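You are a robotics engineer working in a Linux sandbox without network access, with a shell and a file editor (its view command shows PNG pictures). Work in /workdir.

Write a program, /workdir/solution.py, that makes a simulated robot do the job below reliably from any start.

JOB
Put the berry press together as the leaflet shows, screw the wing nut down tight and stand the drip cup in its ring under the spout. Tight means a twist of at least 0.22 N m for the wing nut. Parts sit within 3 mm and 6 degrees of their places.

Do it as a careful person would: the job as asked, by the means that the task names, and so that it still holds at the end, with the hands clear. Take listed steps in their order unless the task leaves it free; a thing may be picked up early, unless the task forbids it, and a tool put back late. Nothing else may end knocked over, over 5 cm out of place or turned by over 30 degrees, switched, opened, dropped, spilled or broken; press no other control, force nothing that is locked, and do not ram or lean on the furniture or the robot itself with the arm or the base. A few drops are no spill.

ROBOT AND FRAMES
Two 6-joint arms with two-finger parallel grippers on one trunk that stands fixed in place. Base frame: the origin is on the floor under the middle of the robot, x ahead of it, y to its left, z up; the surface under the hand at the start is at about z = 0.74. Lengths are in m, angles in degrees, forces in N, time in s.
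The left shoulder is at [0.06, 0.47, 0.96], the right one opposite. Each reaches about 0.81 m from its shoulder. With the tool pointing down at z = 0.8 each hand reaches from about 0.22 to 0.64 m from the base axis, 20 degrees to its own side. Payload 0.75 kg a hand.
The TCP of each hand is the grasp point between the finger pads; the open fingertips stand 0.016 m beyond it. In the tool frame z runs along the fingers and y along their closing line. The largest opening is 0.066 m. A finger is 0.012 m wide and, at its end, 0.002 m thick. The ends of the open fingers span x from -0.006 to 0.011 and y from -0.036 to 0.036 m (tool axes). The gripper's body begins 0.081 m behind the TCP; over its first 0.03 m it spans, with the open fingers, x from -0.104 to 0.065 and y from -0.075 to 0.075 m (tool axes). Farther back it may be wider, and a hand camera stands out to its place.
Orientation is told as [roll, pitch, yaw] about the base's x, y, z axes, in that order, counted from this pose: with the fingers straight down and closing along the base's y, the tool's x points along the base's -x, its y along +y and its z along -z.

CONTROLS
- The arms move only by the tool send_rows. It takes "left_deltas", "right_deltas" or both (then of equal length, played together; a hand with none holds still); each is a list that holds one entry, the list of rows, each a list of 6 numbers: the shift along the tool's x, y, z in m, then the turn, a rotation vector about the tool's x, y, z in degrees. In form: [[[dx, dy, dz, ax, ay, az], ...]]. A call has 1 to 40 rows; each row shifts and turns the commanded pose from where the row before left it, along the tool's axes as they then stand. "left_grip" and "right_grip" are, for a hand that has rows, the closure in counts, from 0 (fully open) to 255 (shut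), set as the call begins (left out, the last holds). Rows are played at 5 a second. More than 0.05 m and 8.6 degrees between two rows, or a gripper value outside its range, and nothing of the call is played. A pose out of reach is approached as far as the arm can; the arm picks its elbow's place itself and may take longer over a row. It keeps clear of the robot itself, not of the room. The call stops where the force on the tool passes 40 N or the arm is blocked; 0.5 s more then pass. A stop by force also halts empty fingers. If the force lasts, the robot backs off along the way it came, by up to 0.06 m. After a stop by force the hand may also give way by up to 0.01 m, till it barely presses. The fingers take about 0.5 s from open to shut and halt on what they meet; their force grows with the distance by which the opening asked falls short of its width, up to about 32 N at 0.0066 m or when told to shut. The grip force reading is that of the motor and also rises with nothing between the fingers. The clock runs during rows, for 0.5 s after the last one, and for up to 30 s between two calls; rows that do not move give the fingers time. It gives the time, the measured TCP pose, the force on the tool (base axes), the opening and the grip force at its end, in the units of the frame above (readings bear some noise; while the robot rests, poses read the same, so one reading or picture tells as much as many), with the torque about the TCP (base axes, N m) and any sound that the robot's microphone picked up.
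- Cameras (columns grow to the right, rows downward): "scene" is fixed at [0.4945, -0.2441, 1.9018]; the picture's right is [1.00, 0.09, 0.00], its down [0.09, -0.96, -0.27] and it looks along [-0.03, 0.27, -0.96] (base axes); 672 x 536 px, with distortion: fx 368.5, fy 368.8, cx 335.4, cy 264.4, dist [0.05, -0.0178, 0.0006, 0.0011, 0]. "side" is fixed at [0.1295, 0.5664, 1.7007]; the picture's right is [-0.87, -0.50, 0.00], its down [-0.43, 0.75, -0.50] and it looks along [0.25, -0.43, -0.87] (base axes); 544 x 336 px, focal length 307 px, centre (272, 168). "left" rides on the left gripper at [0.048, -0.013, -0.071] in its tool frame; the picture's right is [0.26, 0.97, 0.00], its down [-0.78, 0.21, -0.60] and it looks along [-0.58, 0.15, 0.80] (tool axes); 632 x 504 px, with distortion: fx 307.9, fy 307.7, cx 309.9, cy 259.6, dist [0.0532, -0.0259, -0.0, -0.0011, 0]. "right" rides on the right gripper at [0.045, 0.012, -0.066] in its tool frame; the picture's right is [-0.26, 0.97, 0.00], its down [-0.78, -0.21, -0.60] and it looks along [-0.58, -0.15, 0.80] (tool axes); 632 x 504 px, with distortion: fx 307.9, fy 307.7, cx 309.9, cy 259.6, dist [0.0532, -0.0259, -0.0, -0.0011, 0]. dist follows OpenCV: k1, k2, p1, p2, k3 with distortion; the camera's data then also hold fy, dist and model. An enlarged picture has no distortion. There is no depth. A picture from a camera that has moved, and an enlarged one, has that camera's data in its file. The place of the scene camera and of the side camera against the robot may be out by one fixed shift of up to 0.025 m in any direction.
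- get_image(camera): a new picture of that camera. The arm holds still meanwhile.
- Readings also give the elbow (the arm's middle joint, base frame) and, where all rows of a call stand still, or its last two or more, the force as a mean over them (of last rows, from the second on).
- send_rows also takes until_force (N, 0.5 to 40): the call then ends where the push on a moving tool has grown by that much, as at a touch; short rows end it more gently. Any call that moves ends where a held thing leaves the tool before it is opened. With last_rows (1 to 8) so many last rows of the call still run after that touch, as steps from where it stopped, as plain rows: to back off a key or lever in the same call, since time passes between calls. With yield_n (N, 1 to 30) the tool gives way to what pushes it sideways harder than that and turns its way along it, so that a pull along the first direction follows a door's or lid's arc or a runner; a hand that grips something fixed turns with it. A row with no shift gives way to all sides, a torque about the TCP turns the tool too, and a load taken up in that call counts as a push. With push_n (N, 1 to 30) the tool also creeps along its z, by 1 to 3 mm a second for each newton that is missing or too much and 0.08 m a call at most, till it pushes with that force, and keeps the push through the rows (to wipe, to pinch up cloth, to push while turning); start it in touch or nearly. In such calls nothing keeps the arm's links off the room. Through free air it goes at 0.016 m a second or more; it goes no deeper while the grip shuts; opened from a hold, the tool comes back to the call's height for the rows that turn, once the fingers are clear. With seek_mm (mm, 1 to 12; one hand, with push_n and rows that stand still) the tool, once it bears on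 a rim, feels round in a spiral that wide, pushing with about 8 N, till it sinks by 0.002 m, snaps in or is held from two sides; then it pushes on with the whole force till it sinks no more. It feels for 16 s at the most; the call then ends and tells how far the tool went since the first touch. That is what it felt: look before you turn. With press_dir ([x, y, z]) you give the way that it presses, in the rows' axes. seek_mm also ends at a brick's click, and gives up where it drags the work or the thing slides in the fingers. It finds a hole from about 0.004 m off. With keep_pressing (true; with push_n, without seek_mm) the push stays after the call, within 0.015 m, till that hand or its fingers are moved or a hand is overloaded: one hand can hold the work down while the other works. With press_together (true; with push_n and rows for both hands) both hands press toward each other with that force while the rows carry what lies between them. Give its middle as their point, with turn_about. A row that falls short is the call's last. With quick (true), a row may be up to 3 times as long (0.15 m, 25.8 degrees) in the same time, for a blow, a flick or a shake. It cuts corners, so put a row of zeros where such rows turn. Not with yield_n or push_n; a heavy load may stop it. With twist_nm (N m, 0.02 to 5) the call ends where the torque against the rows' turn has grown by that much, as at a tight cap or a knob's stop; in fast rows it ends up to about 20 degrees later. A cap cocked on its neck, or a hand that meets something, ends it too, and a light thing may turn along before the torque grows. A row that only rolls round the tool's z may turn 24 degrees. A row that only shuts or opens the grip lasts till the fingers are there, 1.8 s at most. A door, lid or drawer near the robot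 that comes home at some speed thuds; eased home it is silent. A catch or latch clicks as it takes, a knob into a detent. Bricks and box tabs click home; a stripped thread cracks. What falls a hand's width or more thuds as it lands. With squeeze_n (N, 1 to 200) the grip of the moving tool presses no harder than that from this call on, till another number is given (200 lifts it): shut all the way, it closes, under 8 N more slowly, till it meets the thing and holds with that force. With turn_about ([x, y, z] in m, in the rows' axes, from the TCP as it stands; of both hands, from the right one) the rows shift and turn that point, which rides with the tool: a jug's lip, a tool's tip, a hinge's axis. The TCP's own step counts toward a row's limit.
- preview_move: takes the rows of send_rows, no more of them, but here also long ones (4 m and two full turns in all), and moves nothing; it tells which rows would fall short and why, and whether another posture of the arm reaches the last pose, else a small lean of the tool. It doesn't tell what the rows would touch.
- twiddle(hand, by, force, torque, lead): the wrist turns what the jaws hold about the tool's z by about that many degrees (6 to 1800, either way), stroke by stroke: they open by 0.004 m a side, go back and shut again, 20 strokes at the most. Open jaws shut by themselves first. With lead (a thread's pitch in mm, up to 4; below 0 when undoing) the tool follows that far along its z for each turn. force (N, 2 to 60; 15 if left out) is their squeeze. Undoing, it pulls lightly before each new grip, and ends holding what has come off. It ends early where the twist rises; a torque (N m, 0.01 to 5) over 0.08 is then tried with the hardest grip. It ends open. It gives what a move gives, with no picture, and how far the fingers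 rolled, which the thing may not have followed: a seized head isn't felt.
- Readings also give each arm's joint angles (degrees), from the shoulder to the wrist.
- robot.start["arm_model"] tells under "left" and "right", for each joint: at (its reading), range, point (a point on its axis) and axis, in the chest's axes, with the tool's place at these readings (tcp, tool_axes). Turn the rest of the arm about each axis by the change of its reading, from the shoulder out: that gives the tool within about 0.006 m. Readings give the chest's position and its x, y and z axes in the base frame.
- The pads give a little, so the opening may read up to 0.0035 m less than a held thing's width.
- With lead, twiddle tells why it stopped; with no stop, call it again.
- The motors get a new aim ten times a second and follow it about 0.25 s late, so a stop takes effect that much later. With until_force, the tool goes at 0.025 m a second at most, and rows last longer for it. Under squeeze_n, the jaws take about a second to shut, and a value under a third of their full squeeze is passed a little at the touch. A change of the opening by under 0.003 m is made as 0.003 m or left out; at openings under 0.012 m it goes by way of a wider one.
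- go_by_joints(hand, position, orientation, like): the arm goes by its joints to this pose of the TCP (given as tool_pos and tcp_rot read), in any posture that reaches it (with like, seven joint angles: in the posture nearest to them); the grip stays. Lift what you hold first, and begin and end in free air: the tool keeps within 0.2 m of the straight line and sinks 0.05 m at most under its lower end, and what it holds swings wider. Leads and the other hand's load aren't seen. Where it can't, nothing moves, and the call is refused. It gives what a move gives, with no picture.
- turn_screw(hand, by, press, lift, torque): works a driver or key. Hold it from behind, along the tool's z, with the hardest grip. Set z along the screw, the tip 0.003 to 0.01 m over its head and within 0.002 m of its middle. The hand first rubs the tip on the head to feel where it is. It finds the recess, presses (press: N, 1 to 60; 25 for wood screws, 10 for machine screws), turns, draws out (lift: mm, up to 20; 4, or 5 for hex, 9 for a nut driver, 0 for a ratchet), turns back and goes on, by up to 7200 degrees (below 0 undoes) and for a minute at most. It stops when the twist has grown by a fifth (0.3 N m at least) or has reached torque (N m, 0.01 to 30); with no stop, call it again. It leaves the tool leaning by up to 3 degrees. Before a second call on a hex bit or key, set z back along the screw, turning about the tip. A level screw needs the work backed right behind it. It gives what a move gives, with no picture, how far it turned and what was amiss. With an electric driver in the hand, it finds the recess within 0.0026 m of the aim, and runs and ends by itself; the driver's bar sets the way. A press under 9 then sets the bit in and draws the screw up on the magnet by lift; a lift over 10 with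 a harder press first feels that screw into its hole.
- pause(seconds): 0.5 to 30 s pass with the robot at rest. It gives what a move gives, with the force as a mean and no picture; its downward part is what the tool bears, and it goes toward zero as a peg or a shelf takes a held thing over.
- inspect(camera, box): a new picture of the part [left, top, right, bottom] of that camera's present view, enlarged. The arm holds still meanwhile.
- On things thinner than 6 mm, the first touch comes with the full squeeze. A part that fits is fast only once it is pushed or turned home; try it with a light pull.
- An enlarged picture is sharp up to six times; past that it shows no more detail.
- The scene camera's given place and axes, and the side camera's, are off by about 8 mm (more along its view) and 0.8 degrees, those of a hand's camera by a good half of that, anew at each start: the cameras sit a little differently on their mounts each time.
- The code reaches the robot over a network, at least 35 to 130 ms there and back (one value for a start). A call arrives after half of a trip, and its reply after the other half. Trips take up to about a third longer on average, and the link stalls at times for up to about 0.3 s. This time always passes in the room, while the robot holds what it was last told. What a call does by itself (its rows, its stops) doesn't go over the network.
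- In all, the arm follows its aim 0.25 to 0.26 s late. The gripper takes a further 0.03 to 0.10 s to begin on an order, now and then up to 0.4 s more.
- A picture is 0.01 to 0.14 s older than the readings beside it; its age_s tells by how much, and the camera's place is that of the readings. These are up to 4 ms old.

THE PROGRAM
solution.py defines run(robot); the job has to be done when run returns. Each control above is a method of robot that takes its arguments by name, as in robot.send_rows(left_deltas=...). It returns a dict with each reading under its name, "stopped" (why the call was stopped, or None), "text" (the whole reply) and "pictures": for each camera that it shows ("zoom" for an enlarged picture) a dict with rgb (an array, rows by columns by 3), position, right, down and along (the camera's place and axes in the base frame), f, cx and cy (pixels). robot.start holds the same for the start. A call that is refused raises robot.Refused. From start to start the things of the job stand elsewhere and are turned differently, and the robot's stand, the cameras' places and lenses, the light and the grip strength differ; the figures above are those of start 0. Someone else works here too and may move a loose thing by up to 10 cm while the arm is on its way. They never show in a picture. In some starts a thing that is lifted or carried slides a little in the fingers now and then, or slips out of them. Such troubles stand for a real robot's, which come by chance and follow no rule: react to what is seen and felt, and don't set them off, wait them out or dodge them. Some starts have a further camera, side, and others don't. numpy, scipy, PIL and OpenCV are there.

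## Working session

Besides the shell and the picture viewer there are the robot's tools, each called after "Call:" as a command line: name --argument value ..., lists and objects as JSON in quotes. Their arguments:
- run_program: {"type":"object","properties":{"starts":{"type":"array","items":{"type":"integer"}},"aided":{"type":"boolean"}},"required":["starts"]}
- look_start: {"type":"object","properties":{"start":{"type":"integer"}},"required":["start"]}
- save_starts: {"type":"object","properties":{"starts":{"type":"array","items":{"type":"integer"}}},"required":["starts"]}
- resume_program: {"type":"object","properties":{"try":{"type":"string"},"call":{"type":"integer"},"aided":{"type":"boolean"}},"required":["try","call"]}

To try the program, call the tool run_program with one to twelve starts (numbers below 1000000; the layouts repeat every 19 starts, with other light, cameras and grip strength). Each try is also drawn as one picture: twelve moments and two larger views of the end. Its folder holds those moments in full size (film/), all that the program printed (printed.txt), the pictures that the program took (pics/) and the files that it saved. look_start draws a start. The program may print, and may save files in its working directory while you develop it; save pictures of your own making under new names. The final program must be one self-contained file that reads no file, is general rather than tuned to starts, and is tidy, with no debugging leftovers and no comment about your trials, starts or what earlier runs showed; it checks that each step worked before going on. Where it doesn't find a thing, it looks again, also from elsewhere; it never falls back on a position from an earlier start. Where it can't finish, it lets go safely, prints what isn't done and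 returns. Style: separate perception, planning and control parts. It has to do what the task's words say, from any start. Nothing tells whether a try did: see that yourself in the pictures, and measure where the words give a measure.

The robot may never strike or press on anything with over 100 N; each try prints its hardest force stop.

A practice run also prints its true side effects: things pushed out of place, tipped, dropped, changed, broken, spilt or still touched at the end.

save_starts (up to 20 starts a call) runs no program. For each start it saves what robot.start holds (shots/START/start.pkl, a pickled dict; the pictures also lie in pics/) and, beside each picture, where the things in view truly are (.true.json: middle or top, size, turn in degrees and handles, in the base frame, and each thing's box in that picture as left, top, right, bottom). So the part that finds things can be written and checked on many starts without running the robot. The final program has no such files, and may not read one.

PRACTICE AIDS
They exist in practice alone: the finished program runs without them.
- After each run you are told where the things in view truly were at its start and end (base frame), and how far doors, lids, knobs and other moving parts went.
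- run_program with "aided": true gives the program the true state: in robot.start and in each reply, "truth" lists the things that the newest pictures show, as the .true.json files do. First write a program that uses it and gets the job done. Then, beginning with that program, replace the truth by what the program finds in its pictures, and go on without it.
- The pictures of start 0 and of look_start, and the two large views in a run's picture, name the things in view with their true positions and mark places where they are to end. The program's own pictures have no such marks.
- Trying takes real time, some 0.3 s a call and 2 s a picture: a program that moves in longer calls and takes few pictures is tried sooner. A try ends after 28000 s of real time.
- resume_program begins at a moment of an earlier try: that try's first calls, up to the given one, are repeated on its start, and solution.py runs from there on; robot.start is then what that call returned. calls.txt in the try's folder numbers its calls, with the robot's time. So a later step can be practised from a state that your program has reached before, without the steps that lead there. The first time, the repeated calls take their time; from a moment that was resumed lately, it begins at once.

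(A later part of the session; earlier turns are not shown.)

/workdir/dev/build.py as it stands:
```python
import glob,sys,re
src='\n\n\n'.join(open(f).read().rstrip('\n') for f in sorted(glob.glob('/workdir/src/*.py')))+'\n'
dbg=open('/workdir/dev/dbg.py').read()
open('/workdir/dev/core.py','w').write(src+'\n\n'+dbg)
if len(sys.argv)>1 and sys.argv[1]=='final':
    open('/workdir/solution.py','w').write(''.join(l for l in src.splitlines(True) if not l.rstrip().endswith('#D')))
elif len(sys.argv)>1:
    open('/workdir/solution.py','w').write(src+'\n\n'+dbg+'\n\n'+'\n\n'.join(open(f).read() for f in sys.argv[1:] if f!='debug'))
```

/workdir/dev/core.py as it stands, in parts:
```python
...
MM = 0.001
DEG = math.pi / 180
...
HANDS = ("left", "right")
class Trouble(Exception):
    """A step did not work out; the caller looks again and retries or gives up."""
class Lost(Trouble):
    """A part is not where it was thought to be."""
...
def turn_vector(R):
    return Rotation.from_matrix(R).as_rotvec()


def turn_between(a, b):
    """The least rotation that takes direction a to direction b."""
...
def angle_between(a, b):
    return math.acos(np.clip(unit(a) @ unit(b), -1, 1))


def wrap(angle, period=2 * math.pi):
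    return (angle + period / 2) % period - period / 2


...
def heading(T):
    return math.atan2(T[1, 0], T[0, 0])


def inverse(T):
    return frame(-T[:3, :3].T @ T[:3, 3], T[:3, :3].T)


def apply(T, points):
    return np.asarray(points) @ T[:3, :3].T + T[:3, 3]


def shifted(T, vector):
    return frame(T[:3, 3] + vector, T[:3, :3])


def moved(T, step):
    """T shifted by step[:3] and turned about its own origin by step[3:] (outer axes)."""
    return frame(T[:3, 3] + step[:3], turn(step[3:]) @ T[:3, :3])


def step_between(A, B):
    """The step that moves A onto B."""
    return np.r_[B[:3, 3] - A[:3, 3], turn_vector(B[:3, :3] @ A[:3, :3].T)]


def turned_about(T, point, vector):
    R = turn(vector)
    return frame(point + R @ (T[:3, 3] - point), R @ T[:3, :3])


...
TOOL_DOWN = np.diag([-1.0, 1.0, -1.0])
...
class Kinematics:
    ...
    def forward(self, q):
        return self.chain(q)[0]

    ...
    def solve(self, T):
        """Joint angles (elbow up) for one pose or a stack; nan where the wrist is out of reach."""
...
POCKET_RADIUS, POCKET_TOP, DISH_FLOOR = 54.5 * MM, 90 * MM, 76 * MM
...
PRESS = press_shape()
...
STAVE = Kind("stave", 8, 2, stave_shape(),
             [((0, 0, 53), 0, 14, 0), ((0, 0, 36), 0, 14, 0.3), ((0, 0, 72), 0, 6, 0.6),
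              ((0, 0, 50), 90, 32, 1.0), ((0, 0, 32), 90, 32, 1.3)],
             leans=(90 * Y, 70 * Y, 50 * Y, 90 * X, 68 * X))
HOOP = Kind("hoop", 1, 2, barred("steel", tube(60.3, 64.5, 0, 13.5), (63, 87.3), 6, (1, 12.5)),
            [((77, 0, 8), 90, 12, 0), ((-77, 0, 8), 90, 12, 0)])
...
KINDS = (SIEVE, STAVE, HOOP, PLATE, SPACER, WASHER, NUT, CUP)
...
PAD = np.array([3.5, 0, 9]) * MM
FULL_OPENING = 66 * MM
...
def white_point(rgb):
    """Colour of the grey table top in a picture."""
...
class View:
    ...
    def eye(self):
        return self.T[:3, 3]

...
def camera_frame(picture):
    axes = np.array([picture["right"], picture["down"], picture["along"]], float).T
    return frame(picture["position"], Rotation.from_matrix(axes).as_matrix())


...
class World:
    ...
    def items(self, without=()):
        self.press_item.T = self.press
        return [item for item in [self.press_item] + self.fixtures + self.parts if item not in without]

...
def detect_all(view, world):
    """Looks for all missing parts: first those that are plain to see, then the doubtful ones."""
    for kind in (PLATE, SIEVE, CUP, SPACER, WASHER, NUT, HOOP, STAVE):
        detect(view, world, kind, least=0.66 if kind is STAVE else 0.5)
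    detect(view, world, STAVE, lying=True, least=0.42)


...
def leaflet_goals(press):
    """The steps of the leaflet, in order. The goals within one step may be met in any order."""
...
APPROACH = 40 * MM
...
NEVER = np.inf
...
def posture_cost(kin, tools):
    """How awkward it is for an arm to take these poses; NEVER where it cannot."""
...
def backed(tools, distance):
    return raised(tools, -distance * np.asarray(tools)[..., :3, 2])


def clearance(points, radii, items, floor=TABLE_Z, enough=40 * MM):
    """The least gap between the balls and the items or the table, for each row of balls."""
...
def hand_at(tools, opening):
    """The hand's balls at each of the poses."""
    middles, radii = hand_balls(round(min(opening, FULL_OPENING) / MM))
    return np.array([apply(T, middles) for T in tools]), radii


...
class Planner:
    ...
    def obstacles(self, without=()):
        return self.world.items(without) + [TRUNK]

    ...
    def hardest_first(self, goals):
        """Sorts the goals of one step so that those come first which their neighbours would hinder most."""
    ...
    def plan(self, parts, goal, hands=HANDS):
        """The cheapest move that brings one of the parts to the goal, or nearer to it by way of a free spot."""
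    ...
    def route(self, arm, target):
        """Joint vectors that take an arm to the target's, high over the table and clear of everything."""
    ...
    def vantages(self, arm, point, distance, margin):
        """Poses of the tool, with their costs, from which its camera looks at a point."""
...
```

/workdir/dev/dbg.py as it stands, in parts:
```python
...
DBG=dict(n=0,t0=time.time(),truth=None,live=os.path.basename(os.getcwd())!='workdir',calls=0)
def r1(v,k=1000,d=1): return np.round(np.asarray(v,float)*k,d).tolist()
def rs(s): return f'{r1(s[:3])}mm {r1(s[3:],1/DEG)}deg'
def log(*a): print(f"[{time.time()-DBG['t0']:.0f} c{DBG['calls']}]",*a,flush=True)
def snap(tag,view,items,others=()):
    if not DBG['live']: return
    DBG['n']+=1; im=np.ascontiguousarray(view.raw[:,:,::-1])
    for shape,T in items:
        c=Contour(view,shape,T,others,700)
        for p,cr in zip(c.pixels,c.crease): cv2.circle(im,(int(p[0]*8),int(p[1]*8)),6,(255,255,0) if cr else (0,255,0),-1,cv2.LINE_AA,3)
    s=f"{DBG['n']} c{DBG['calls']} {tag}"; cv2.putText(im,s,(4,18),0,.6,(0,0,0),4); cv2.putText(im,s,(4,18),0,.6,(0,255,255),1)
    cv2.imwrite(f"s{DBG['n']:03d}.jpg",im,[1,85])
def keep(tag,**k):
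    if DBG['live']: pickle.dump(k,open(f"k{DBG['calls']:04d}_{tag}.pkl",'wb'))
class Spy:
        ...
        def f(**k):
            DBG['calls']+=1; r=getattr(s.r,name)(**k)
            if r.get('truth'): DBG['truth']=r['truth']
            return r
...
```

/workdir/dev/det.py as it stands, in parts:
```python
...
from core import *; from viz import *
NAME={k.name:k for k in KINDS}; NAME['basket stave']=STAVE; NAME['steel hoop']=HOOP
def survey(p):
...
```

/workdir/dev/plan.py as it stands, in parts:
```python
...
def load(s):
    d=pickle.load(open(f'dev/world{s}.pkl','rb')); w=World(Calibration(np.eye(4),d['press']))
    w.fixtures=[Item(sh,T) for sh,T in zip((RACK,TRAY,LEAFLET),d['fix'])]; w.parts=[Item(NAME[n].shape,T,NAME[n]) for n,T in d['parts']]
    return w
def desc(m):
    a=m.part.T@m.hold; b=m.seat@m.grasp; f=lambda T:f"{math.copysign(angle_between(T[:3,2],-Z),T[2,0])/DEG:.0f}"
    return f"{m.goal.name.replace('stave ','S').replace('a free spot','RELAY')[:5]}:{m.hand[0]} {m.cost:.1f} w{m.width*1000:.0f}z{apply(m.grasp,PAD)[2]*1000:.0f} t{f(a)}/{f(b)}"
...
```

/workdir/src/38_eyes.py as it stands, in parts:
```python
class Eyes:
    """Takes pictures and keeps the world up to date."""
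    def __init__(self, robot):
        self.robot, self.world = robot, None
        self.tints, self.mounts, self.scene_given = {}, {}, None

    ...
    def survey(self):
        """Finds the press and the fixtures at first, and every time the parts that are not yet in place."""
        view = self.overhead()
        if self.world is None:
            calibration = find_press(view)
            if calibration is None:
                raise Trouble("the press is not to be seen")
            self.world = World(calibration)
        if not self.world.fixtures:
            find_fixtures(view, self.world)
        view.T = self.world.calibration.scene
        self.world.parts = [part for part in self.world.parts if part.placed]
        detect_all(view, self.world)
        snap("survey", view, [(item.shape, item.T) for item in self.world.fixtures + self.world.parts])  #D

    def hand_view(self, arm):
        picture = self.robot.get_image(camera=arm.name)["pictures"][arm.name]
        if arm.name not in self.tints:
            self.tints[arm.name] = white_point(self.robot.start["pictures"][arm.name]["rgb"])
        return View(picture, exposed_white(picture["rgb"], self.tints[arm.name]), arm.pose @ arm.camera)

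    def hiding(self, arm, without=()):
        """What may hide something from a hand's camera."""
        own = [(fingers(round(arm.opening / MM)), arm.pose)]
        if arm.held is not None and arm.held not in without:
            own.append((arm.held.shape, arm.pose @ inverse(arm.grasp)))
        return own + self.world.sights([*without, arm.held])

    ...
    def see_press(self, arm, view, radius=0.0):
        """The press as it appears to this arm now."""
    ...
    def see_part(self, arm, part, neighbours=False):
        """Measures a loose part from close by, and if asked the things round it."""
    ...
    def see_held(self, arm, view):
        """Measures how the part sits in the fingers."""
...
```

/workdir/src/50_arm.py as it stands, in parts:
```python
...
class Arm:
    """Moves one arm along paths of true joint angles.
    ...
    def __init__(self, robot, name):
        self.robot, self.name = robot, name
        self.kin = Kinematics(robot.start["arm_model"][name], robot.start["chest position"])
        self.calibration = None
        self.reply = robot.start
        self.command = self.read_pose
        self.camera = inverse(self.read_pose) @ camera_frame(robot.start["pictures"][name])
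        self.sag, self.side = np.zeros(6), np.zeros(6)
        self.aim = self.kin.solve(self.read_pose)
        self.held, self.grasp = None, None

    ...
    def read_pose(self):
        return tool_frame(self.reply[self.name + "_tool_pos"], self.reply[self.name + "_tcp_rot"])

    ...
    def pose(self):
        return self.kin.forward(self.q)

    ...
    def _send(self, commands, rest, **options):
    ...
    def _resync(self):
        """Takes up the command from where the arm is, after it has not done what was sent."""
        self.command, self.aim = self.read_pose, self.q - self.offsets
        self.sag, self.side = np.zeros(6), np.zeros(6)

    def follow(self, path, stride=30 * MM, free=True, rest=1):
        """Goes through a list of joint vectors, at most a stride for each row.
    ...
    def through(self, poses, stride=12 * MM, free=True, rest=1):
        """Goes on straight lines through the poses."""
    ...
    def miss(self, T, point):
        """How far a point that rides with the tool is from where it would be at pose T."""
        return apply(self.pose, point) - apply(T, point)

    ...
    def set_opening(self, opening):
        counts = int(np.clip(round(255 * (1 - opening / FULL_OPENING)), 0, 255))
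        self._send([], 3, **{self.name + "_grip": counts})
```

View /tmp/v.jpg

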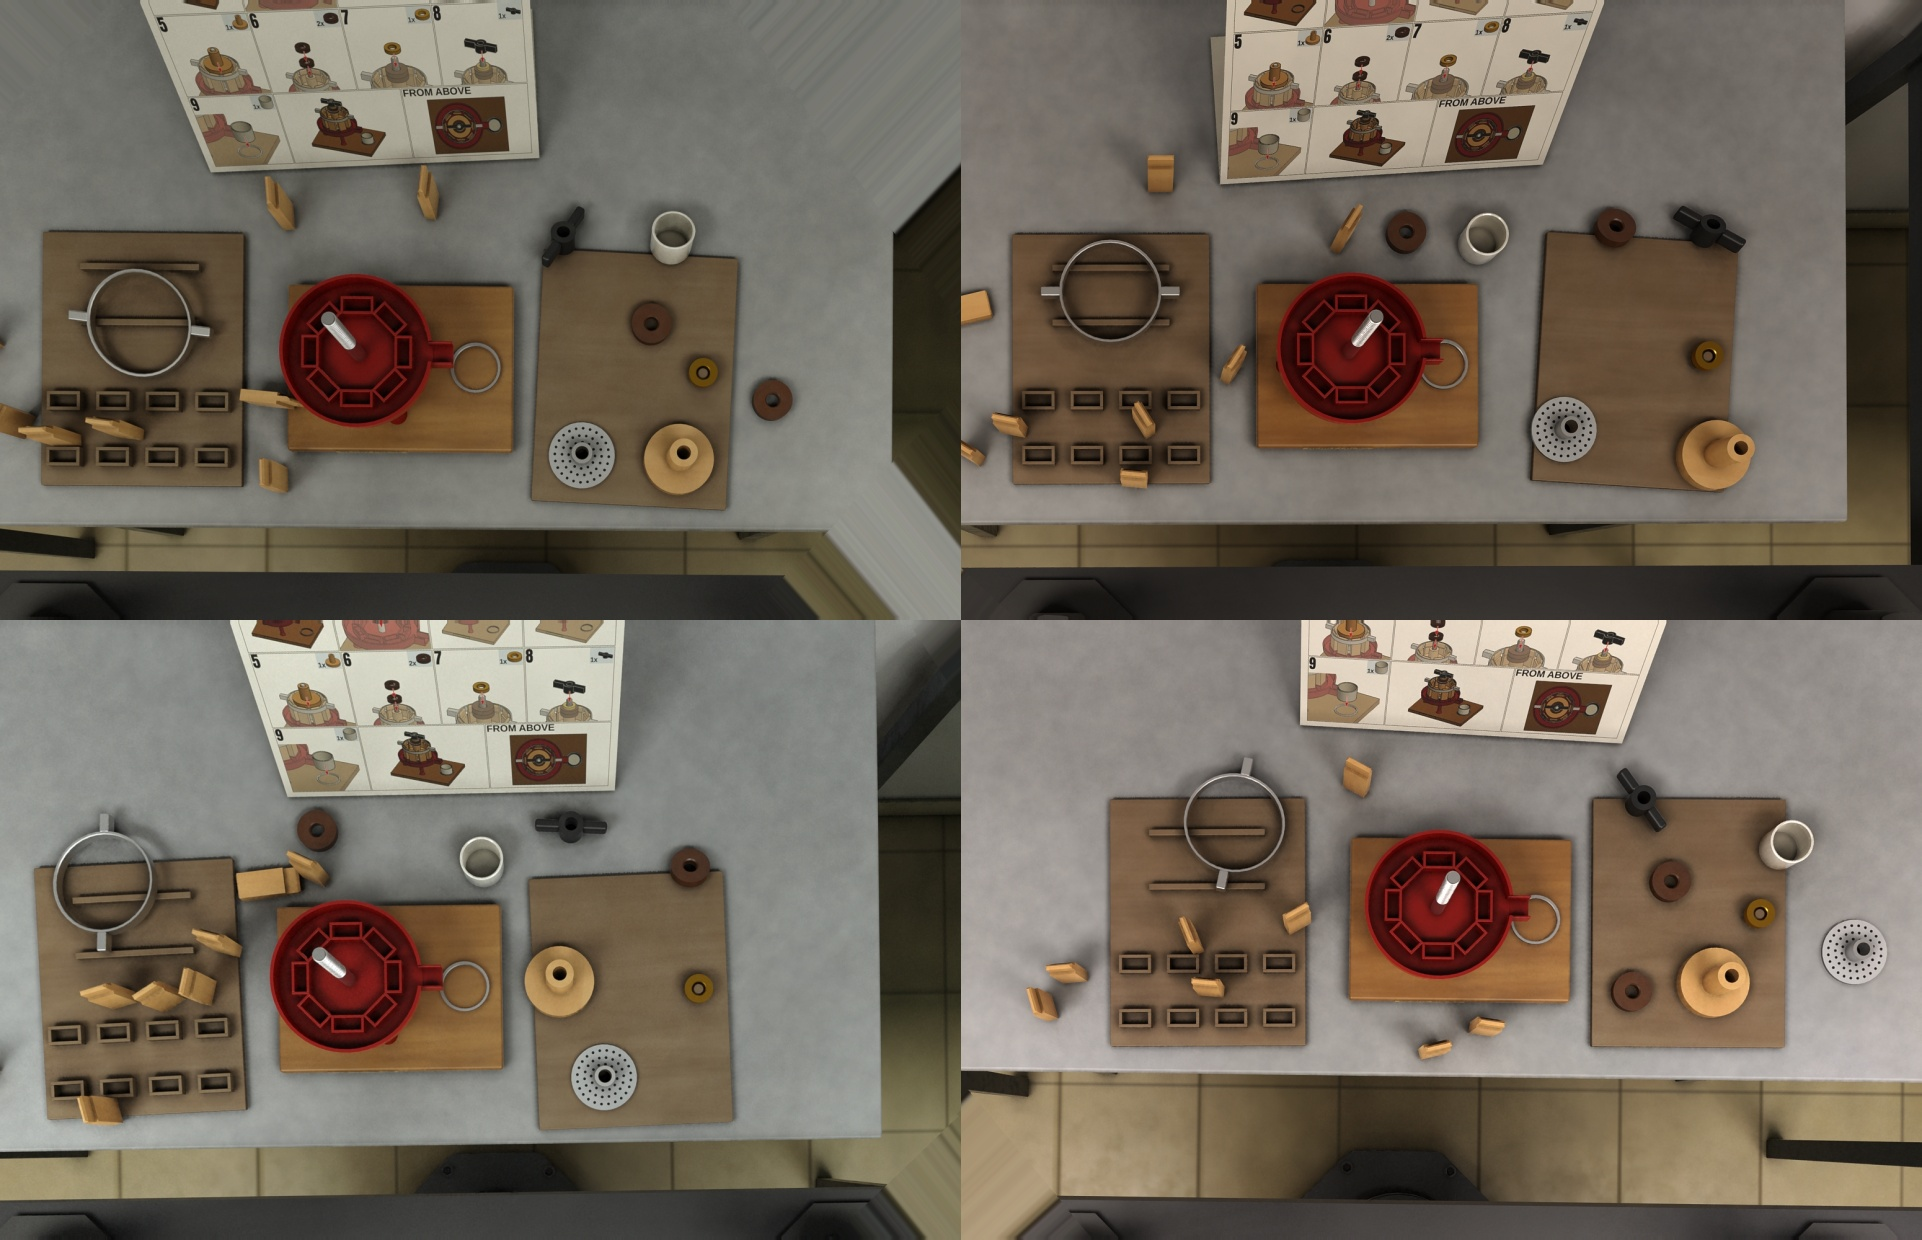

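```bash
cd /workdir; head -5 runs/012_start18/calls.txt; tail -2 runs/012_start18/calls.txt; cat > src/60_job.py <<'E'
# ======================================================================================
# Control: the steps of the job
# ======================================================================================

PARKED = {"left": np.array([35, -30, 75, 0, 100, 0]) * DEG, "right": np.array([-35, -30, 75, 0, 100, 0]) * DEG}


class Job:
    def __init__(self, robot):
        self.arms = {hand: Arm(robot, hand) for hand in HANDS}
        self.eyes = Eyes(robot)
        self.world, self.planner, self.steps, self.active = None, None, [], None

    def travel(self, arm, q):
        """Moves an arm through free air, once the other is out of the way."""
        if self.active is not arm:
            self.park()
        self.active = arm
        if np.isnan(q).any():
            raise Trouble(f"the {arm.name} arm cannot reach")
        arm.follow(self.planner.route(arm, q))

    def park(self):
        arm, self.active = self.active, None
        if arm is not None:
            arm.follow(self.planner.route(arm, PARKED[arm.name]))

    def prepare(self):
        """Clears the view, surveys the table and measures the errors of both arms."""
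        for arm in self.arms.values():
            arm.follow([arm.q - np.array([0, 8, 0, 0, 0, 0]) * DEG, PARKED[arm.name]])
        self.eyes.survey()
        self.world = self.eyes.world
        self.planner = Planner(self.world, {hand: arm.kin for hand, arm in self.arms.items()})
        for arm in self.arms.values():
            arm.calibration = self.world.calibration
            self.calibrate(arm)
        self.eyes.settle_survey()
        self.steps = [self.planner.hardest_first(step) for step in leaflet_goals(self.world.press)]

    def calibrate(self, arm):
        visited, good = [], 0
        for distance, margin in ((0.30, 60 * MM), (0.26, 40 * MM), (0.24, 30 * MM), (0.28, 40 * MM), (0.3, 40 * MM)):
            tools, costs = self.planner.vantages(arm, apply(self.world.press, DISH_FLOOR * Z), distance, margin)
            joints = arm.kin.solve(tools)
            if visited:
                costs = costs - 1.5 * np.min([np.linalg.norm(np.minimum(np.abs(joints - q), 60 * DEG), axis=1)
                                              for q in visited], axis=0)
            else:
                costs = costs + np.abs(joints[:, 5] + joints[:, 3])
            visited.append(joints[costs.argmin()])
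            self.travel(arm, visited[-1])
            good += self.eyes.calibrate(arm)
            log("offsets", arm.name, r1(arm.offsets, 1 / DEG), r1(visited[-1], 1 / DEG, 0))  #D
            if good == 3:
                return
        if not good:
            raise Trouble(f"the {arm.name} hand's camera does not find the press")

    def stand_off(self, arm, tool):
        """A pose well back from a grasp, from which the part is in view."""
        choices = [shifted(backed(tool, back * MM), up * MM * Z)
                   for back, up in ((100, 10), (100, 40), (75, 35), (60, 70), (40, 50), (100, 80), (130, 30))]
        gaps = [clearance(*hand_at([T], FULL_OPENING), self.planner.obstacles(), enough=22 * MM)[0]
                if posture_cost(arm.kin, T) < NEVER else -NEVER for T in choices]
        return choices[int(np.argmax(gaps))]

    def pick(self, move, goal):
        """Takes up a part; returns the move as it was finally planned."""
        arm, part = self.arms[move.hand], move.part
        for _ in range(3):
            aimed = part.T @ move.hold
            self.travel(arm, arm.kin.solve(self.stand_off(arm, aimed)))
            part.fresh = False
            self.eyes.see_part(arm, part, neighbours=True)
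            move = self.planner.plan([part], goal, [arm.name])
            if move is None:
                raise Trouble(f"the {part.kind.name} cannot be taken")
            if np.linalg.norm(step_between(aimed, part.T @ move.hold)[3:]) < 25 * DEG:
                break
        log("move", describe(move))  #D
        arm.set_opening(move.opening)
        arm.through([backed(part.T @ move.hold, APPROACH + 15 * MM), backed(part.T @ move.hold, APPROACH)], 20 * MM)
        self.eyes.see_part(arm, part)
        check_truth(self, part, "near")  #D
        tool = part.T @ move.hold
        arm.through([backed(tool, APPROACH - 10 * MM), backed(tool, 18 * MM)])
        arm.through([backed(tool, 6 * MM)])
        arm.through([tool], free=False)
        log("at part", r1(arm.pose[:3, :3].T @ arm.miss(tool, PAD)))  #D
        arm.close(move.width)
        if not -4.5 * MM < arm.opening - move.width < 3 * MM:
            arm.set_opening(move.opening)
            arm.through([backed(tool, APPROACH)], free=False)
            raise Lost(f"the fingers did not close on the {part.kind.name}")
        arm.held, arm.grasp = part, pinched(part, inverse(part.T) @ arm.pose, move.hold)
        arm.through([shifted(tool, step) for step in move.lift], free=False)
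        return move


def pinched(part, touch, planned):
    """The tool's pose in a part's frame once the fingers have squared and centred the part between them."""
    if part.kind.fold:
        touch = turned_about(touch, apply(touch, PAD), turn_vector(turn_between(touch[:3, 1], planned[:3, 1])))
    across = touch[:3, 1]
    return shifted(touch, across * (across @ (apply(planned, PAD) - apply(touch, PAD))))
E
python3 - <<'E'
import re
p='/workdir/src/50_arm.py'; s=open(p).read()
s+='''
    def close(self, width, force=200):
        """Shuts the fingers on a part, the last millimetres gently."""
        self.set_opening(width + 4 * MM)
        self._send([], 7, squeeze_n=force, **{self.name + "_grip": 255})
'''
open(p,'w').write(s)
p='/workdir/src/38_eyes.py'; s=open(p).read()
s=s.replace('''        picture = self.robot.get_image(camera=arm.name)["pictures"][arm.name]
''','''        arm.reply = self.robot.get_image(camera=arm.name)
        picture = arm.reply["pictures"][arm.name]
''')
s=s.replace('''        detect_all(view, self.world)
''','''        detect_all(view, self.world)
        self.scene_used = view.T
''')
s=s.replace('''    def hand_view(self, arm):''','''    def settle_survey(self):
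        """Moves what the survey found by what has since been learnt of the scene camera's place."""
        change = self.world.calibration.scene @ inverse(self.scene_used)
        for item in self.world.fixtures + self.world.parts:
            shift = apply(change, item.T[:3, 3]) - item.T[:3, 3]
            item.T = moved(item.T, np.r_[shift[:2], 0, 0, 0, heading(change)])

    def hand_view(self, arm):''')
s=s.replace("self.tints, self.mounts, self.scene_given = {}, {}, None","self.tints, self.mounts, self.scene_used = {}, {}, None")
s=s.replace('''        if arm.name not in self.tints:
            self.tints[arm.name] = white_point(self.robot.start["pictures"][arm.name]["rgb"])
''','')
s=s.replace("self.tints, self.mounts, self.scene_used = {}, {}, None",'''self.tints = {hand: white_point(robot.start["pictures"][hand]["rgb"]) for hand in HANDS}
        self.mounts, self.scene_used = {}, None''')
open(p,'w').write(s)
E
cat >> dev/dbg.py <<'E'
NAME={k.name:k for k in KINDS}; NAME['basket stave']=STAVE; NAME['steel hoop']=HOOP
def describe(m):
    a=m.part.T@m.hold; b=m.seat@m.grasp; f=lambda T:f"{math.copysign(angle_between(T[:3,2],-Z),T[2,0])/DEG:.0f}"
    return f"{m.goal.name.replace('stave ','S').replace('a free spot','RELAY')[:5]}:{m.hand[0]} {m.cost:.1f} w{m.width*1000:.0f}z{apply(m.grasp,PAD)[2]*1000:.0f} t{f(a)}/{f(b)} o{m.opening*1000:.0f}/{m.release*1000:.0f}"
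def true_of(kind,point):
    c=[t for t in DBG['truth'] or [] if NAME[t['name']] is kind]
    return min(c,key=lambda t:np.linalg.norm(point-t['centre'])) if c else None
def check_truth(job,part,tag,T=None):
    T=part.T if T is None else T; m=apply(T,part.shape.middle); t=true_of(part.kind,m)
    if t: log('  TRUE',tag,'est-true',r1(m-t['centre']),'tilt',round(angle_between(T[:3,2],Z)/DEG,1),t['tilt'],'dyaw',round(wrap(heading(T)/DEG-t['yaw'],180),1) if part.kind.fold else '')
class Pk(pickle.Pickler):
    def persistent_id(s,o):
        if isinstance(o,Spy): return 'robot'
        if isinstance(o,(type,Shape,Kind)):
            for k in KINDS:
                if o is k.shape: return 'shape:'+k.name
            for n,v in globals().items():
                if v is o and getattr(o,'__module__',__name__)==__name__: return n
class Upk(pickle.Unpickler):
    def persistent_load(s,n): return s.robot if n=='robot' else NAME[n[6:]].shape if n.startswith('shape:') else globals()[n]
def checkpoint(job,tag='',**extra):
    if not DBG['live']: return
    for a in job.arms.values(): a.reply={k:v for k,v in a.reply.items() if k!='pictures'}
    with open(f"ck{DBG['calls']:04d}_{tag.replace(' ','_')}.pkl",'wb') as f: Pk(f).dump((job,extra,DBG['calls']))
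def restore(path,robot):
    u=Upk(open(path,'rb')); u.robot=robot; job,extra,DBG['calls']=u.load(); return job,extra
E
cat > dev/e_ins.py <<'E'
def hover(job,arm,move):
    goal=move.goal
    job.travel(arm,arm.kin.solve(shifted(move.seat,goal.rises[0]+10*MM*Z)@arm.grasp))
    arm.through([shifted(move.seat,goal.rises[0])@arm.grasp])
    return look(job,arm,move,'hover')
def look(job,arm,move,tag):
    v=job.eyes.hand_view(arm); job.eyes.see_held(arm,v); f=job.eyes.see_press(arm,v)
    P=arm.pose@inverse(arm.grasp)
    keep(tag,raw=v.raw,pic={k:x for k,x in arm.reply['pictures'][arm.name].items() if k!='rgb'},T=v.T,pose=arm.pose,P=P,press=f.T,kind=move.part.kind.name,truth=DBG['truth'],opening=arm.opening,tint=job.eyes.tints[arm.name])
    check_truth(job,move.part,tag,P)
    snap(tag,v,[(PRESS,f.T),(move.part.shape,P)],job.eyes.hiding(arm,[job.world.press_item,move.part]))
    seat=f.T@inverse(job.world.press)@move.seat
    t=true_of(move.part.kind,apply(P,move.part.shape.middle))
    if t: log('  implied true seat',r1(apply(seat,move.part.shape.middle)-(apply(P,move.part.shape.middle)-t['centre'])))
    return seat
def off(arm,seat): return rs(step_between(np.eye(4),inverse(seat)@arm.pose@inverse(arm.grasp)))
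def run(robot):
    robot=Spy(robot); job=Job(robot); job.prepare(); checkpoint(job,'ready')
    for goal in job.steps[0]+job.steps[1][:4]:
        log('=====',goal.name)
        move=job.planner.plan([p for p in job.world.parts if p.kind is goal.kind and not p.placed],goal)
        move=job.pick(move,goal); arm=job.arms[move.hand]; log('opening',r1(arm.opening))
        seat=hover(job,arm,move); checkpoint(job,goal.name,move=move,seat=seat)
        for h in (13,8,4.5):
            arm.through([shifted(seat,Z*(goal.entry+h*MM))@arm.grasp]); log(h,off(arm,seat))
            if h==8: seat=look(job,arm,move,'low')
        arm.through([shifted(seat,Z*(goal.entry+1.5*MM))@arm.grasp]); log(1.5,off(arm,seat))
        arm.through([shifted(seat,Z*(goal.entry-7*MM))@arm.grasp],4*MM,free=False); log(-7,off(arm,seat),arm.reply[arm.name+'_contact_force'])
        z=(inverse(seat)@arm.pose@inverse(arm.grasp))[2,3]-goal.entry
        if z>-3*MM:
            r=robot.send_rows(**{arm.name+'_deltas':[[[0]*6]*3]},push_n=8,seek_mm=4,press_dir=(arm.pose[:3,:3].T@-Z).tolist()); arm.reply=r
            log('seek',r['stopped'],off(arm,seat)); print(r['text'][:600]); arm._resync()
            seat=look(job,arm,move,'sought')
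            z=(inverse(seat)@arm.pose@inverse(arm.grasp))[2,3]-goal.entry
            if z>-3*MM: return
        arm.through([shifted(seat,Z*(-2*MM))@arm.grasp],6*MM,free=False); log('down',off(arm,seat),arm.reply[arm.name+'_contact_force'])
        look(job,arm,move,'seated')
        arm.set_opening(move.release); part=arm.held; arm.held=None; part.T=move.seat; part.placed=True
        arm.through([backed(arm.pose,APPROACH)],free=False)
        v=job.eyes.hand_view(arm); t=true_of(part.kind,part.middle); log('TRUE final',t and (r1(t['centre']),t['yaw'],t['tilt'])); snap('after',v,[])
        arm.through([shifted(arm.pose,30*MM*Z)]); log('sag',r1(arm.sag,1/DEG))
        C=arm.kin.forward(arm.aim); e=Rotation.from_matrix(C[:3,:3]@TOOL_DOWN.T).as_euler('xyz',degrees=True)
        r=robot.go_by_joints(hand=arm.name,position=C[:3,3].tolist(),orientation=e.tolist(),like=list(arm.reply[arm.name+'_joint angles'])); arm.reply=r; arm.command=C
        log('gbj',r['stopped'],r1(arm.q-arm.aimed_q,1/DEG,2),r['time_s'])
    job.park()
E
python3 dev/build.py dev/e_ins.py; python3 -c "
import sys; sys.path.insert(0,'.'); import solution"
```

```text
1 5.0 s send_rows
2 10.0 s send_rows
3 10.1 s get_image
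4 10.2 s get_image
5 10.2 s inspect
17 11.2 s get_image
18 11.2 s get_image
```

Call:
run_program --starts '[1]' --aided true

```text
start 1: the program crashed; ended at 43 s after 21 calls; force stops 0; side effects: none; picture: runs/013_start1/film.png
truly, at the start (base frame, m): sieve disc middle [0.343, -0.251, 0.759], turned -104.0 degrees; basket stave middle [0.32, 0.48, 0.779], turned 42.0 degrees; basket stave middle [0.291, 0.097, 0.779], turned 89.0 degrees; basket stave middle [0.467, 0.532, 0.779], turned -52.0 degrees; basket stave middle [0.391, 0.504, 0.779], turned -2.0 degrees; basket stave middle [0.307, 0.316, 0.787], turned 68.0 degrees; basket stave middle [0.611, 0.075, 0.779], turned 47.0 degrees; basket stave middle [0.28, 0.055, 0.779], turned 136.0 degrees; basket stave middle [0.588, 0.141, 0.779], turned -142.0 degrees; steel hoop middle [0.58, 0.3, 0.762], turned -119.0 degrees; press plate middle [0.424, -0.549, 0.77], turned -166.0 degrees; spacer block middle [0.482, -0.209, 0.753], turned -72.0 degrees; spacer block middle [0.726, -0.386, 0.745], turned -131.0 degrees; thrust washer middle [0.458, -0.4, 0.76], turned -94.0 degrees; drip cup middle [0.497, -0.306, 0.765], turned 27.0 degrees; wing nut middle [0.672, -0.198, 0.752], turned -135.0 degrees
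truly, at the end (base frame, m): sieve disc middle [0.343, -0.251, 0.759], turned -104.0 degrees; basket stave middle [0.32, 0.48, 0.779], turned 42.0 degrees; basket stave middle [0.291, 0.097, 0.779], turned 89.0 degrees; basket stave middle [0.467, 0.532, 0.779], turned -52.0 degrees; basket stave middle [0.391, 0.504, 0.779], turned -2.0 degrees; basket stave middle [0.307, 0.316, 0.787], turned 68.0 degrees; basket stave middle [0.611, 0.075, 0.779], turned 47.0 degrees; basket stave middle [0.28, 0.055, 0.779], turned 136.0 degrees; basket stave middle [0.588, 0.141, 0.779], turned -142.0 degrees; steel hoop middle [0.58, 0.3, 0.762], turned -119.0 degrees; press plate middle [0.424, -0.549, 0.77], turned -166.0 degrees; spacer block middle [0.482, -0.209, 0.753], turned -72.0 degrees; spacer block middle [0.726, -0.386, 0.745], turned -131.0 degrees; thrust washer middle [0.458, -0.4, 0.76], turned -94.0 degrees; drip cup middle [0.497, -0.306, 0.765], turned 27.0 degrees; wing nut middle [0.672, -0.198, 0.752], turned -135.0 degrees
Traceback (most recent call last):
  File "solution.py", line 1920, in run
    robot=Spy(robot); job=Job(robot); job.prepare(); checkpoint(job,'ready')
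                                      ~~~~~~~~~~~^^
  File "solution.py", line 1780, in prepare
    self.calibrate(arm)
    ~~~~~~~~~~~~~~^^^^^
  File "solution.py", line 1796, in calibrate
    good += self.eyes.calibrate(arm)
            ~~~~~~~~~~~~~~~~~~~^^^^^
  File "solution.py", line 1194, in calibrate
    view = self.hand_view(arm)
  File "solution.py", line 1157, in hand_view
    return View(picture, exposed_white(picture["rgb"], self.tints[arm.name]), arm.pose @ arm.camera)
                                                                              ^^^^^^^^
  File "solution.py", line 1636, in pose
    return self.kin.forward(self.q)
                            ^^^^^^
  File "solution.py", line 1630, in q
    read = self.kin.joints(self.reply[self.name + "_joint angles"])
                           ~~~~~~~~~~^^^^^^^^^^^^^^^^^^^^^^^^^^^^^
KeyError: 'left_joint angles'
```

```bash
cd /workdir; python3 - <<'E'
p='/workdir/src/38_eyes.py'; s=open(p).read()
s=s.replace('''        arm.reply = self.robot.get_image(camera=arm.name)
        picture = arm.reply["pictures"][arm.name]
''','''        picture = self.robot.get_image(camera=arm.name)["pictures"][arm.name]
        DBG["pic"] = picture  #D
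        check_creep(arm, picture)  #D
''')
open(p,'w').write(s)
p='/workdir/src/50_arm.py'; s=open(p).read()
s=s.replace('''        self.sag, self.side = np.zeros(6), np.zeros(6)
        self.aim = self.kin.solve''','''        self.given = self.camera  #D
        self.sag, self.side = np.zeros(6), np.zeros(6)
        self.aim = self.kin.solve''')
open(p,'w').write(s)
p='/workdir/dev/e_ins.py'; s=open(p).read()
s=s.replace("arm.reply['pictures'][arm.name].items()","DBG['pic'].items()")
open(p,'w').write(s)
E
cat >> dev/dbg.py <<'E'
def check_creep(arm,pic):
    d=step_between(arm.read_pose@arm.given,camera_frame(pic))
    if np.linalg.norm(d[:3])>.35*MM: log('  creep',rs(d))
E
python3 dev/build.py dev/e_ins.py; ls src dev/e_ins.py
```

```text
dev/e_ins.py

src:
00_head.py
10_geometry.py
15_kinematics.py
20_models.py
30_vision.py
32_mosaic.py
35_calibration.py
36_world.py
37_detect.py
38_eyes.py
40_goals.py
42_planner.py
50_arm.py
60_job.py
```

Call:
run_program --starts '[1]' --aided true

```text
start 1: the program crashed; ended at 130 s after 43 calls; force stops 0; side effects: none; picture: runs/014_start1/film.png
truly, at the start (base frame, m): sieve disc middle [0.343, -0.251, 0.759], turned -104.0 degrees; basket stave middle [0.32, 0.48, 0.779], turned 42.0 degrees; basket stave middle [0.291, 0.097, 0.779], turned 89.0 degrees; basket stave middle [0.467, 0.532, 0.779], turned -52.0 degrees; basket stave middle [0.391, 0.504, 0.779], turned -2.0 degrees; basket stave middle [0.307, 0.316, 0.787], turned 68.0 degrees; basket stave middle [0.611, 0.075, 0.779], turned 47.0 degrees; basket stave middle [0.28, 0.055, 0.779], turned 136.0 degrees; basket stave middle [0.588, 0.141, 0.779], turned -142.0 degrees; steel hoop middle [0.58, 0.3, 0.762], turned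 -119.0 degrees; press plate middle [0.424, -0.549, 0.77], turned -166.0 degrees; spacer block middle [0.482, -0.209, 0.753], turned -72.0 degrees; spacer block middle [0.726, -0.386, 0.745], turned -131.0 degrees; thrust washer middle [0.458, -0.4, 0.76], turned -94.0 degrees; drip cup middle [0.497, -0.306, 0.765], turned 27.0 degrees; wing nut middle [0.672, -0.198, 0.752], turned -135.0 degrees
truly, at the end (base frame, m): sieve disc middle [0.343, -0.251, 0.759], turned -104.0 degrees; basket stave middle [0.32, 0.48, 0.779], turned 42.0 degrees; basket stave middle [0.291, 0.097, 0.779], turned 89.0 degrees; basket stave middle [0.467, 0.532, 0.779], turned -52.0 degrees; basket stave middle [0.391, 0.504, 0.779], turned -2.0 degrees; basket stave middle [0.307, 0.316, 0.787], turned 68.0 degrees; basket stave middle [0.611, 0.075, 0.779], turned 47.0 degrees; basket stave middle [0.28, 0.055, 0.779], turned 136.0 degrees; basket stave middle [0.588, 0.141, 0.779], turned -142.0 degrees; steel hoop middle [0.58, 0.3, 0.762], turned -119.0 degrees; press plate middle [0.424, -0.549, 0.77], turned -166.0 degrees; spacer block middle [0.482, -0.209, 0.753], turned -72.0 degrees; spacer block middle [0.726, -0.386, 0.745], turned -131.0 degrees; thrust washer middle [0.458, -0.4, 0.76], turned -94.0 degrees; drip cup middle [0.497, -0.306, 0.765], turned 27.0 degrees; wing nut middle [0.672, -0.198, 0.752], turned -135.0 degrees
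]
[42 c23] offsets left [-2.1, -0.3, -0.1, -0.6, -1.1, 1.1] [-76.0, 46.0, 53.0, 49.0, 86.0, 116.0]
[48 c26]   creep [-0.2, -0.8, -0.3]mm [0.1, 0.1, 0.0]deg
[48 c26] mount left 0.9 [-6.0, 1.2, 1.2]mm [-0.4, 0.2, -0.8]deg
[48 c26] press 0.55 0.69 [1.0, -6.9, 3.8]mm [-1.2, -0.1, -1.3]deg [0.23, 0.42, 0.28]
[48 c26] offsets left [-1.9, -0.3, 0.0, -0.3, -1.6, 1.0] [-21.0, 52.0, 60.0, -65.0, 89.0, -51.0]
[54 c29]   creep [0.4, 0.8, -0.3]mm [-0.0, 0.0, -0.1]deg
[54 c29] mount right 0.94 [-5.1, 3.0, 1.5]mm [-0.6, 0.2, -0.3]deg
[54 c29] press 0.78 0.8 [12.6, 8.3, -0.0]mm [-0.2, -0.7, 0.8]deg [0.25, 0.22, 0.28]
[54 c29] offsets right [-0.1, -1.3, 1.6, 0.5, 0.3, 0.2] [42.0, 11.0, 96.0, 22.0, 56.0, -17.0]
[57 c31] mount right 0.91 [-2.7, 6.1, -5.7]mm [-0.1, 0.1, 1.4]deg
[57 c31] press 0.75 0.8 [4.4, 8.1, 1.9]mm [0.4, -0.1, 1.3]deg [0.35, 0.24, 0.27]
[57 c31] offsets right [-0.2, -0.6, 0.6, 0.9, 1.1, -0.0] [81.0, 48.0, 57.0, -60.0, 81.0, -138.0]
[63 c34]   creep [-0.5, 0.8, -0.4]mm [-0.0, -0.0, 0.0]deg
[63 c34] mount right 0.85 [-5.0, 2.9, 1.4]mm [-0.6, 0.1, -0.5]deg
[63 c34] press 0.65 0.72 [0.3, 4.3, 5.2]mm [0.1, 0.3, 0.6]deg [0.22, 0.22, 0.2]
[63 c34] offsets right [-0.3, -0.1, 0.1, 0.5, 1.0, -0.2] [23.0, 57.0, 49.0, 66.0, 90.0, 57.0]
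[73 c34] ===== sieve disc
[79 c36]   creep [-0.8, -0.1, 0.3]mm [-0.0, 0.2, -0.0]deg
[79 c36] see sieve disc 0.98 0.9 [1.0, -0.7, 3.8]mm [-0.7, 0.2, 0.0]deg
[84 c39]   creep [-1.0, 0.2, 0.1]mm [0.1, 0.1, -0.1]deg
[84 c39] see sieve disc 0.97 0.9 [-0.1, 0.0, 0.4]mm [0.2, 0.1, -0.0]deg
[88 c42]   creep [-0.8, -0.0, 0.1]mm [0.1, 0.2, -0.0]deg
[88 c42] see sieve disc 0.98 0.9 [0.2, -0.4, -0.1]mm [-0.3, -0.1, 0.0]deg
[88 c42] move sieve:r 0.9 w26z15 t-31/-30 o48/41
Traceback (most recent call last):
  File "solution.py", line 1929, in run
    move=job.pick(move,goal); arm=job.arms[move.hand]; log('opening',r1(arm.opening))
  File "solution.py", line 1828, in pick
    arm.through([backed(part.T @ move.hold, APPROACH + 15 * MM), backed(part.T @ move.hold, APPROACH)], 20 * MM)
    ~~~~~~~~~~~^^^^^^^^^^^^^^^^^^^^^^^^^^^^^^^^^^^^^^^^^^^^^^^^^^^^^^^^^^^^^^^^^^^^^^^^^^^^^^^^^^^^^^^^^^^^^^^^^
  File "solution.py", line 1721, in through
    raise Trouble(f"the {self.name} arm cannot reach")
<run_path>.Trouble: the right arm cannot reach
```

```bash
cd /workdir; head -8 runs/014_start1/printed.txt; cat dev/grid.py; cat > dev/m.py <<'E'
# montage of snaps: m.py run first last [cols] [scale]
import sys,glob,cv2,numpy as np
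d=glob.glob(f'/workdir/runs/{sys.argv[1]}*')[0]
ids=eval(sys.argv[2]); cols=int(sys.argv[3]) if len(sys.argv)>3 else 3; k=float(sys.argv[4]) if len(sys.argv)>4 else 1
ims=[cv2.imread(f'{d}/s{i:03d}.jpg') for i in ids]; ims=[i for i in ims if i is not None]
W,H=int(632*k),int(504*k)
def fit(i):
    s=min(W/i.shape[1],H/i.shape[0]); i=cv2.resize(i,None,fx=s,fy=s,interpolation=cv2.INTER_AREA if s<1 else cv2.INTER_CUBIC)[:H,:W]; o=np.zeros((H,W,3),np.uint8); o[:i.shape[0],:i.shape[1]]=i; return o
ims=[fit(i) for i in ims]; ims+=[ims[0]*0]*(-len(ims)%cols)
cv2.imwrite('/tmp/v.jpg',np.vstack([np.hstack(ims[i:i+cols]) for i in range(0,len(ims),cols)]),[1,90])
E
python3 dev/m.py 014 "range(2,11)"
```

```text
[38 c21]   creep [0.1, -0.4, -0.3]mm [-0.0, 0.0, 0.0]deg
[38 c21] mount left 0.98 [-8.2, 4.0, 7.4]mm [-0.1, 0.1, 0.5]deg
[39 c21] press 0.74 0.77 [13.5, 22.3, -10.3]mm [1.2, 1.8, 1.6]deg [0.25, 0.4, 0.38]
[39 c21] offsets left [-2.5, -0.8, 0.4, -0.0, -1.5, 0.1] [-40.0, 7.0, 100.0, -23.0, 56.0, 19.0]
[42 c23]   creep [0.3, -0.6, -0.2]mm [-0.0, 0.0, 0.0]deg
[42 c23] mount left 0.88 [-8.0, 4.1, 6.7]mm [-0.4, 0.1, 0.6]deg
[42 c23] press 0.84 0.8 [2.0, -8.4, 4.7]mm [-1.2, -0.6, -0.5]deg [0.24, 0.13, 0.23]
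[42 c23] offsets left [-2.1, -0.3, -0.1, -0.6, -1.1, 1.1] [-76.0, 46.0, 53.0, 49.0, 86.0, 116.0]
import pickle,cv2,numpy as np,sys
def grid(ims,nc,out,w=None):
    h=max(i.shape[0] for i in ims); ww=max(i.shape[1] for i in ims)
    ims=[cv2.copyMakeBorder(i,0,h-i.shape[0],0,ww-i.shape[1],0) for i in ims]
    while len(ims)%nc: ims.append(ims[0]*0)
    g=np.vstack([np.hstack(ims[k:k+nc]) for k in range(0,len(ims),nc)])
    if w: g=cv2.resize(g,(w,int(g.shape[0]*w/g.shape[1])),interpolation=cv2.INTER_AREA)
    cv2.imwrite(out,g)
if __name__=='__main__':
    L=pickle.load(open(sys.argv[1]+'/log.pkl','rb'))
    if len(sys.argv)==2:
        for i,l in enumerate(L): print(i,l['cam'],l['tag'],l['pic']['rgb'].shape,l['pic']['f'])
    else:
        idx=eval(sys.argv[2]); ims=[]
        for i in idx:
            im=L[i]['pic']['rgb'][:,:,::-1].copy(); cv2.putText(im,str(i),(5,20),0,.7,(0,255,0),2); ims.append(im)
        grid(ims,int(sys.argv[3]),'dev/a.png',int(sys.argv[4]) if len(sys.argv)>4 else None)
```

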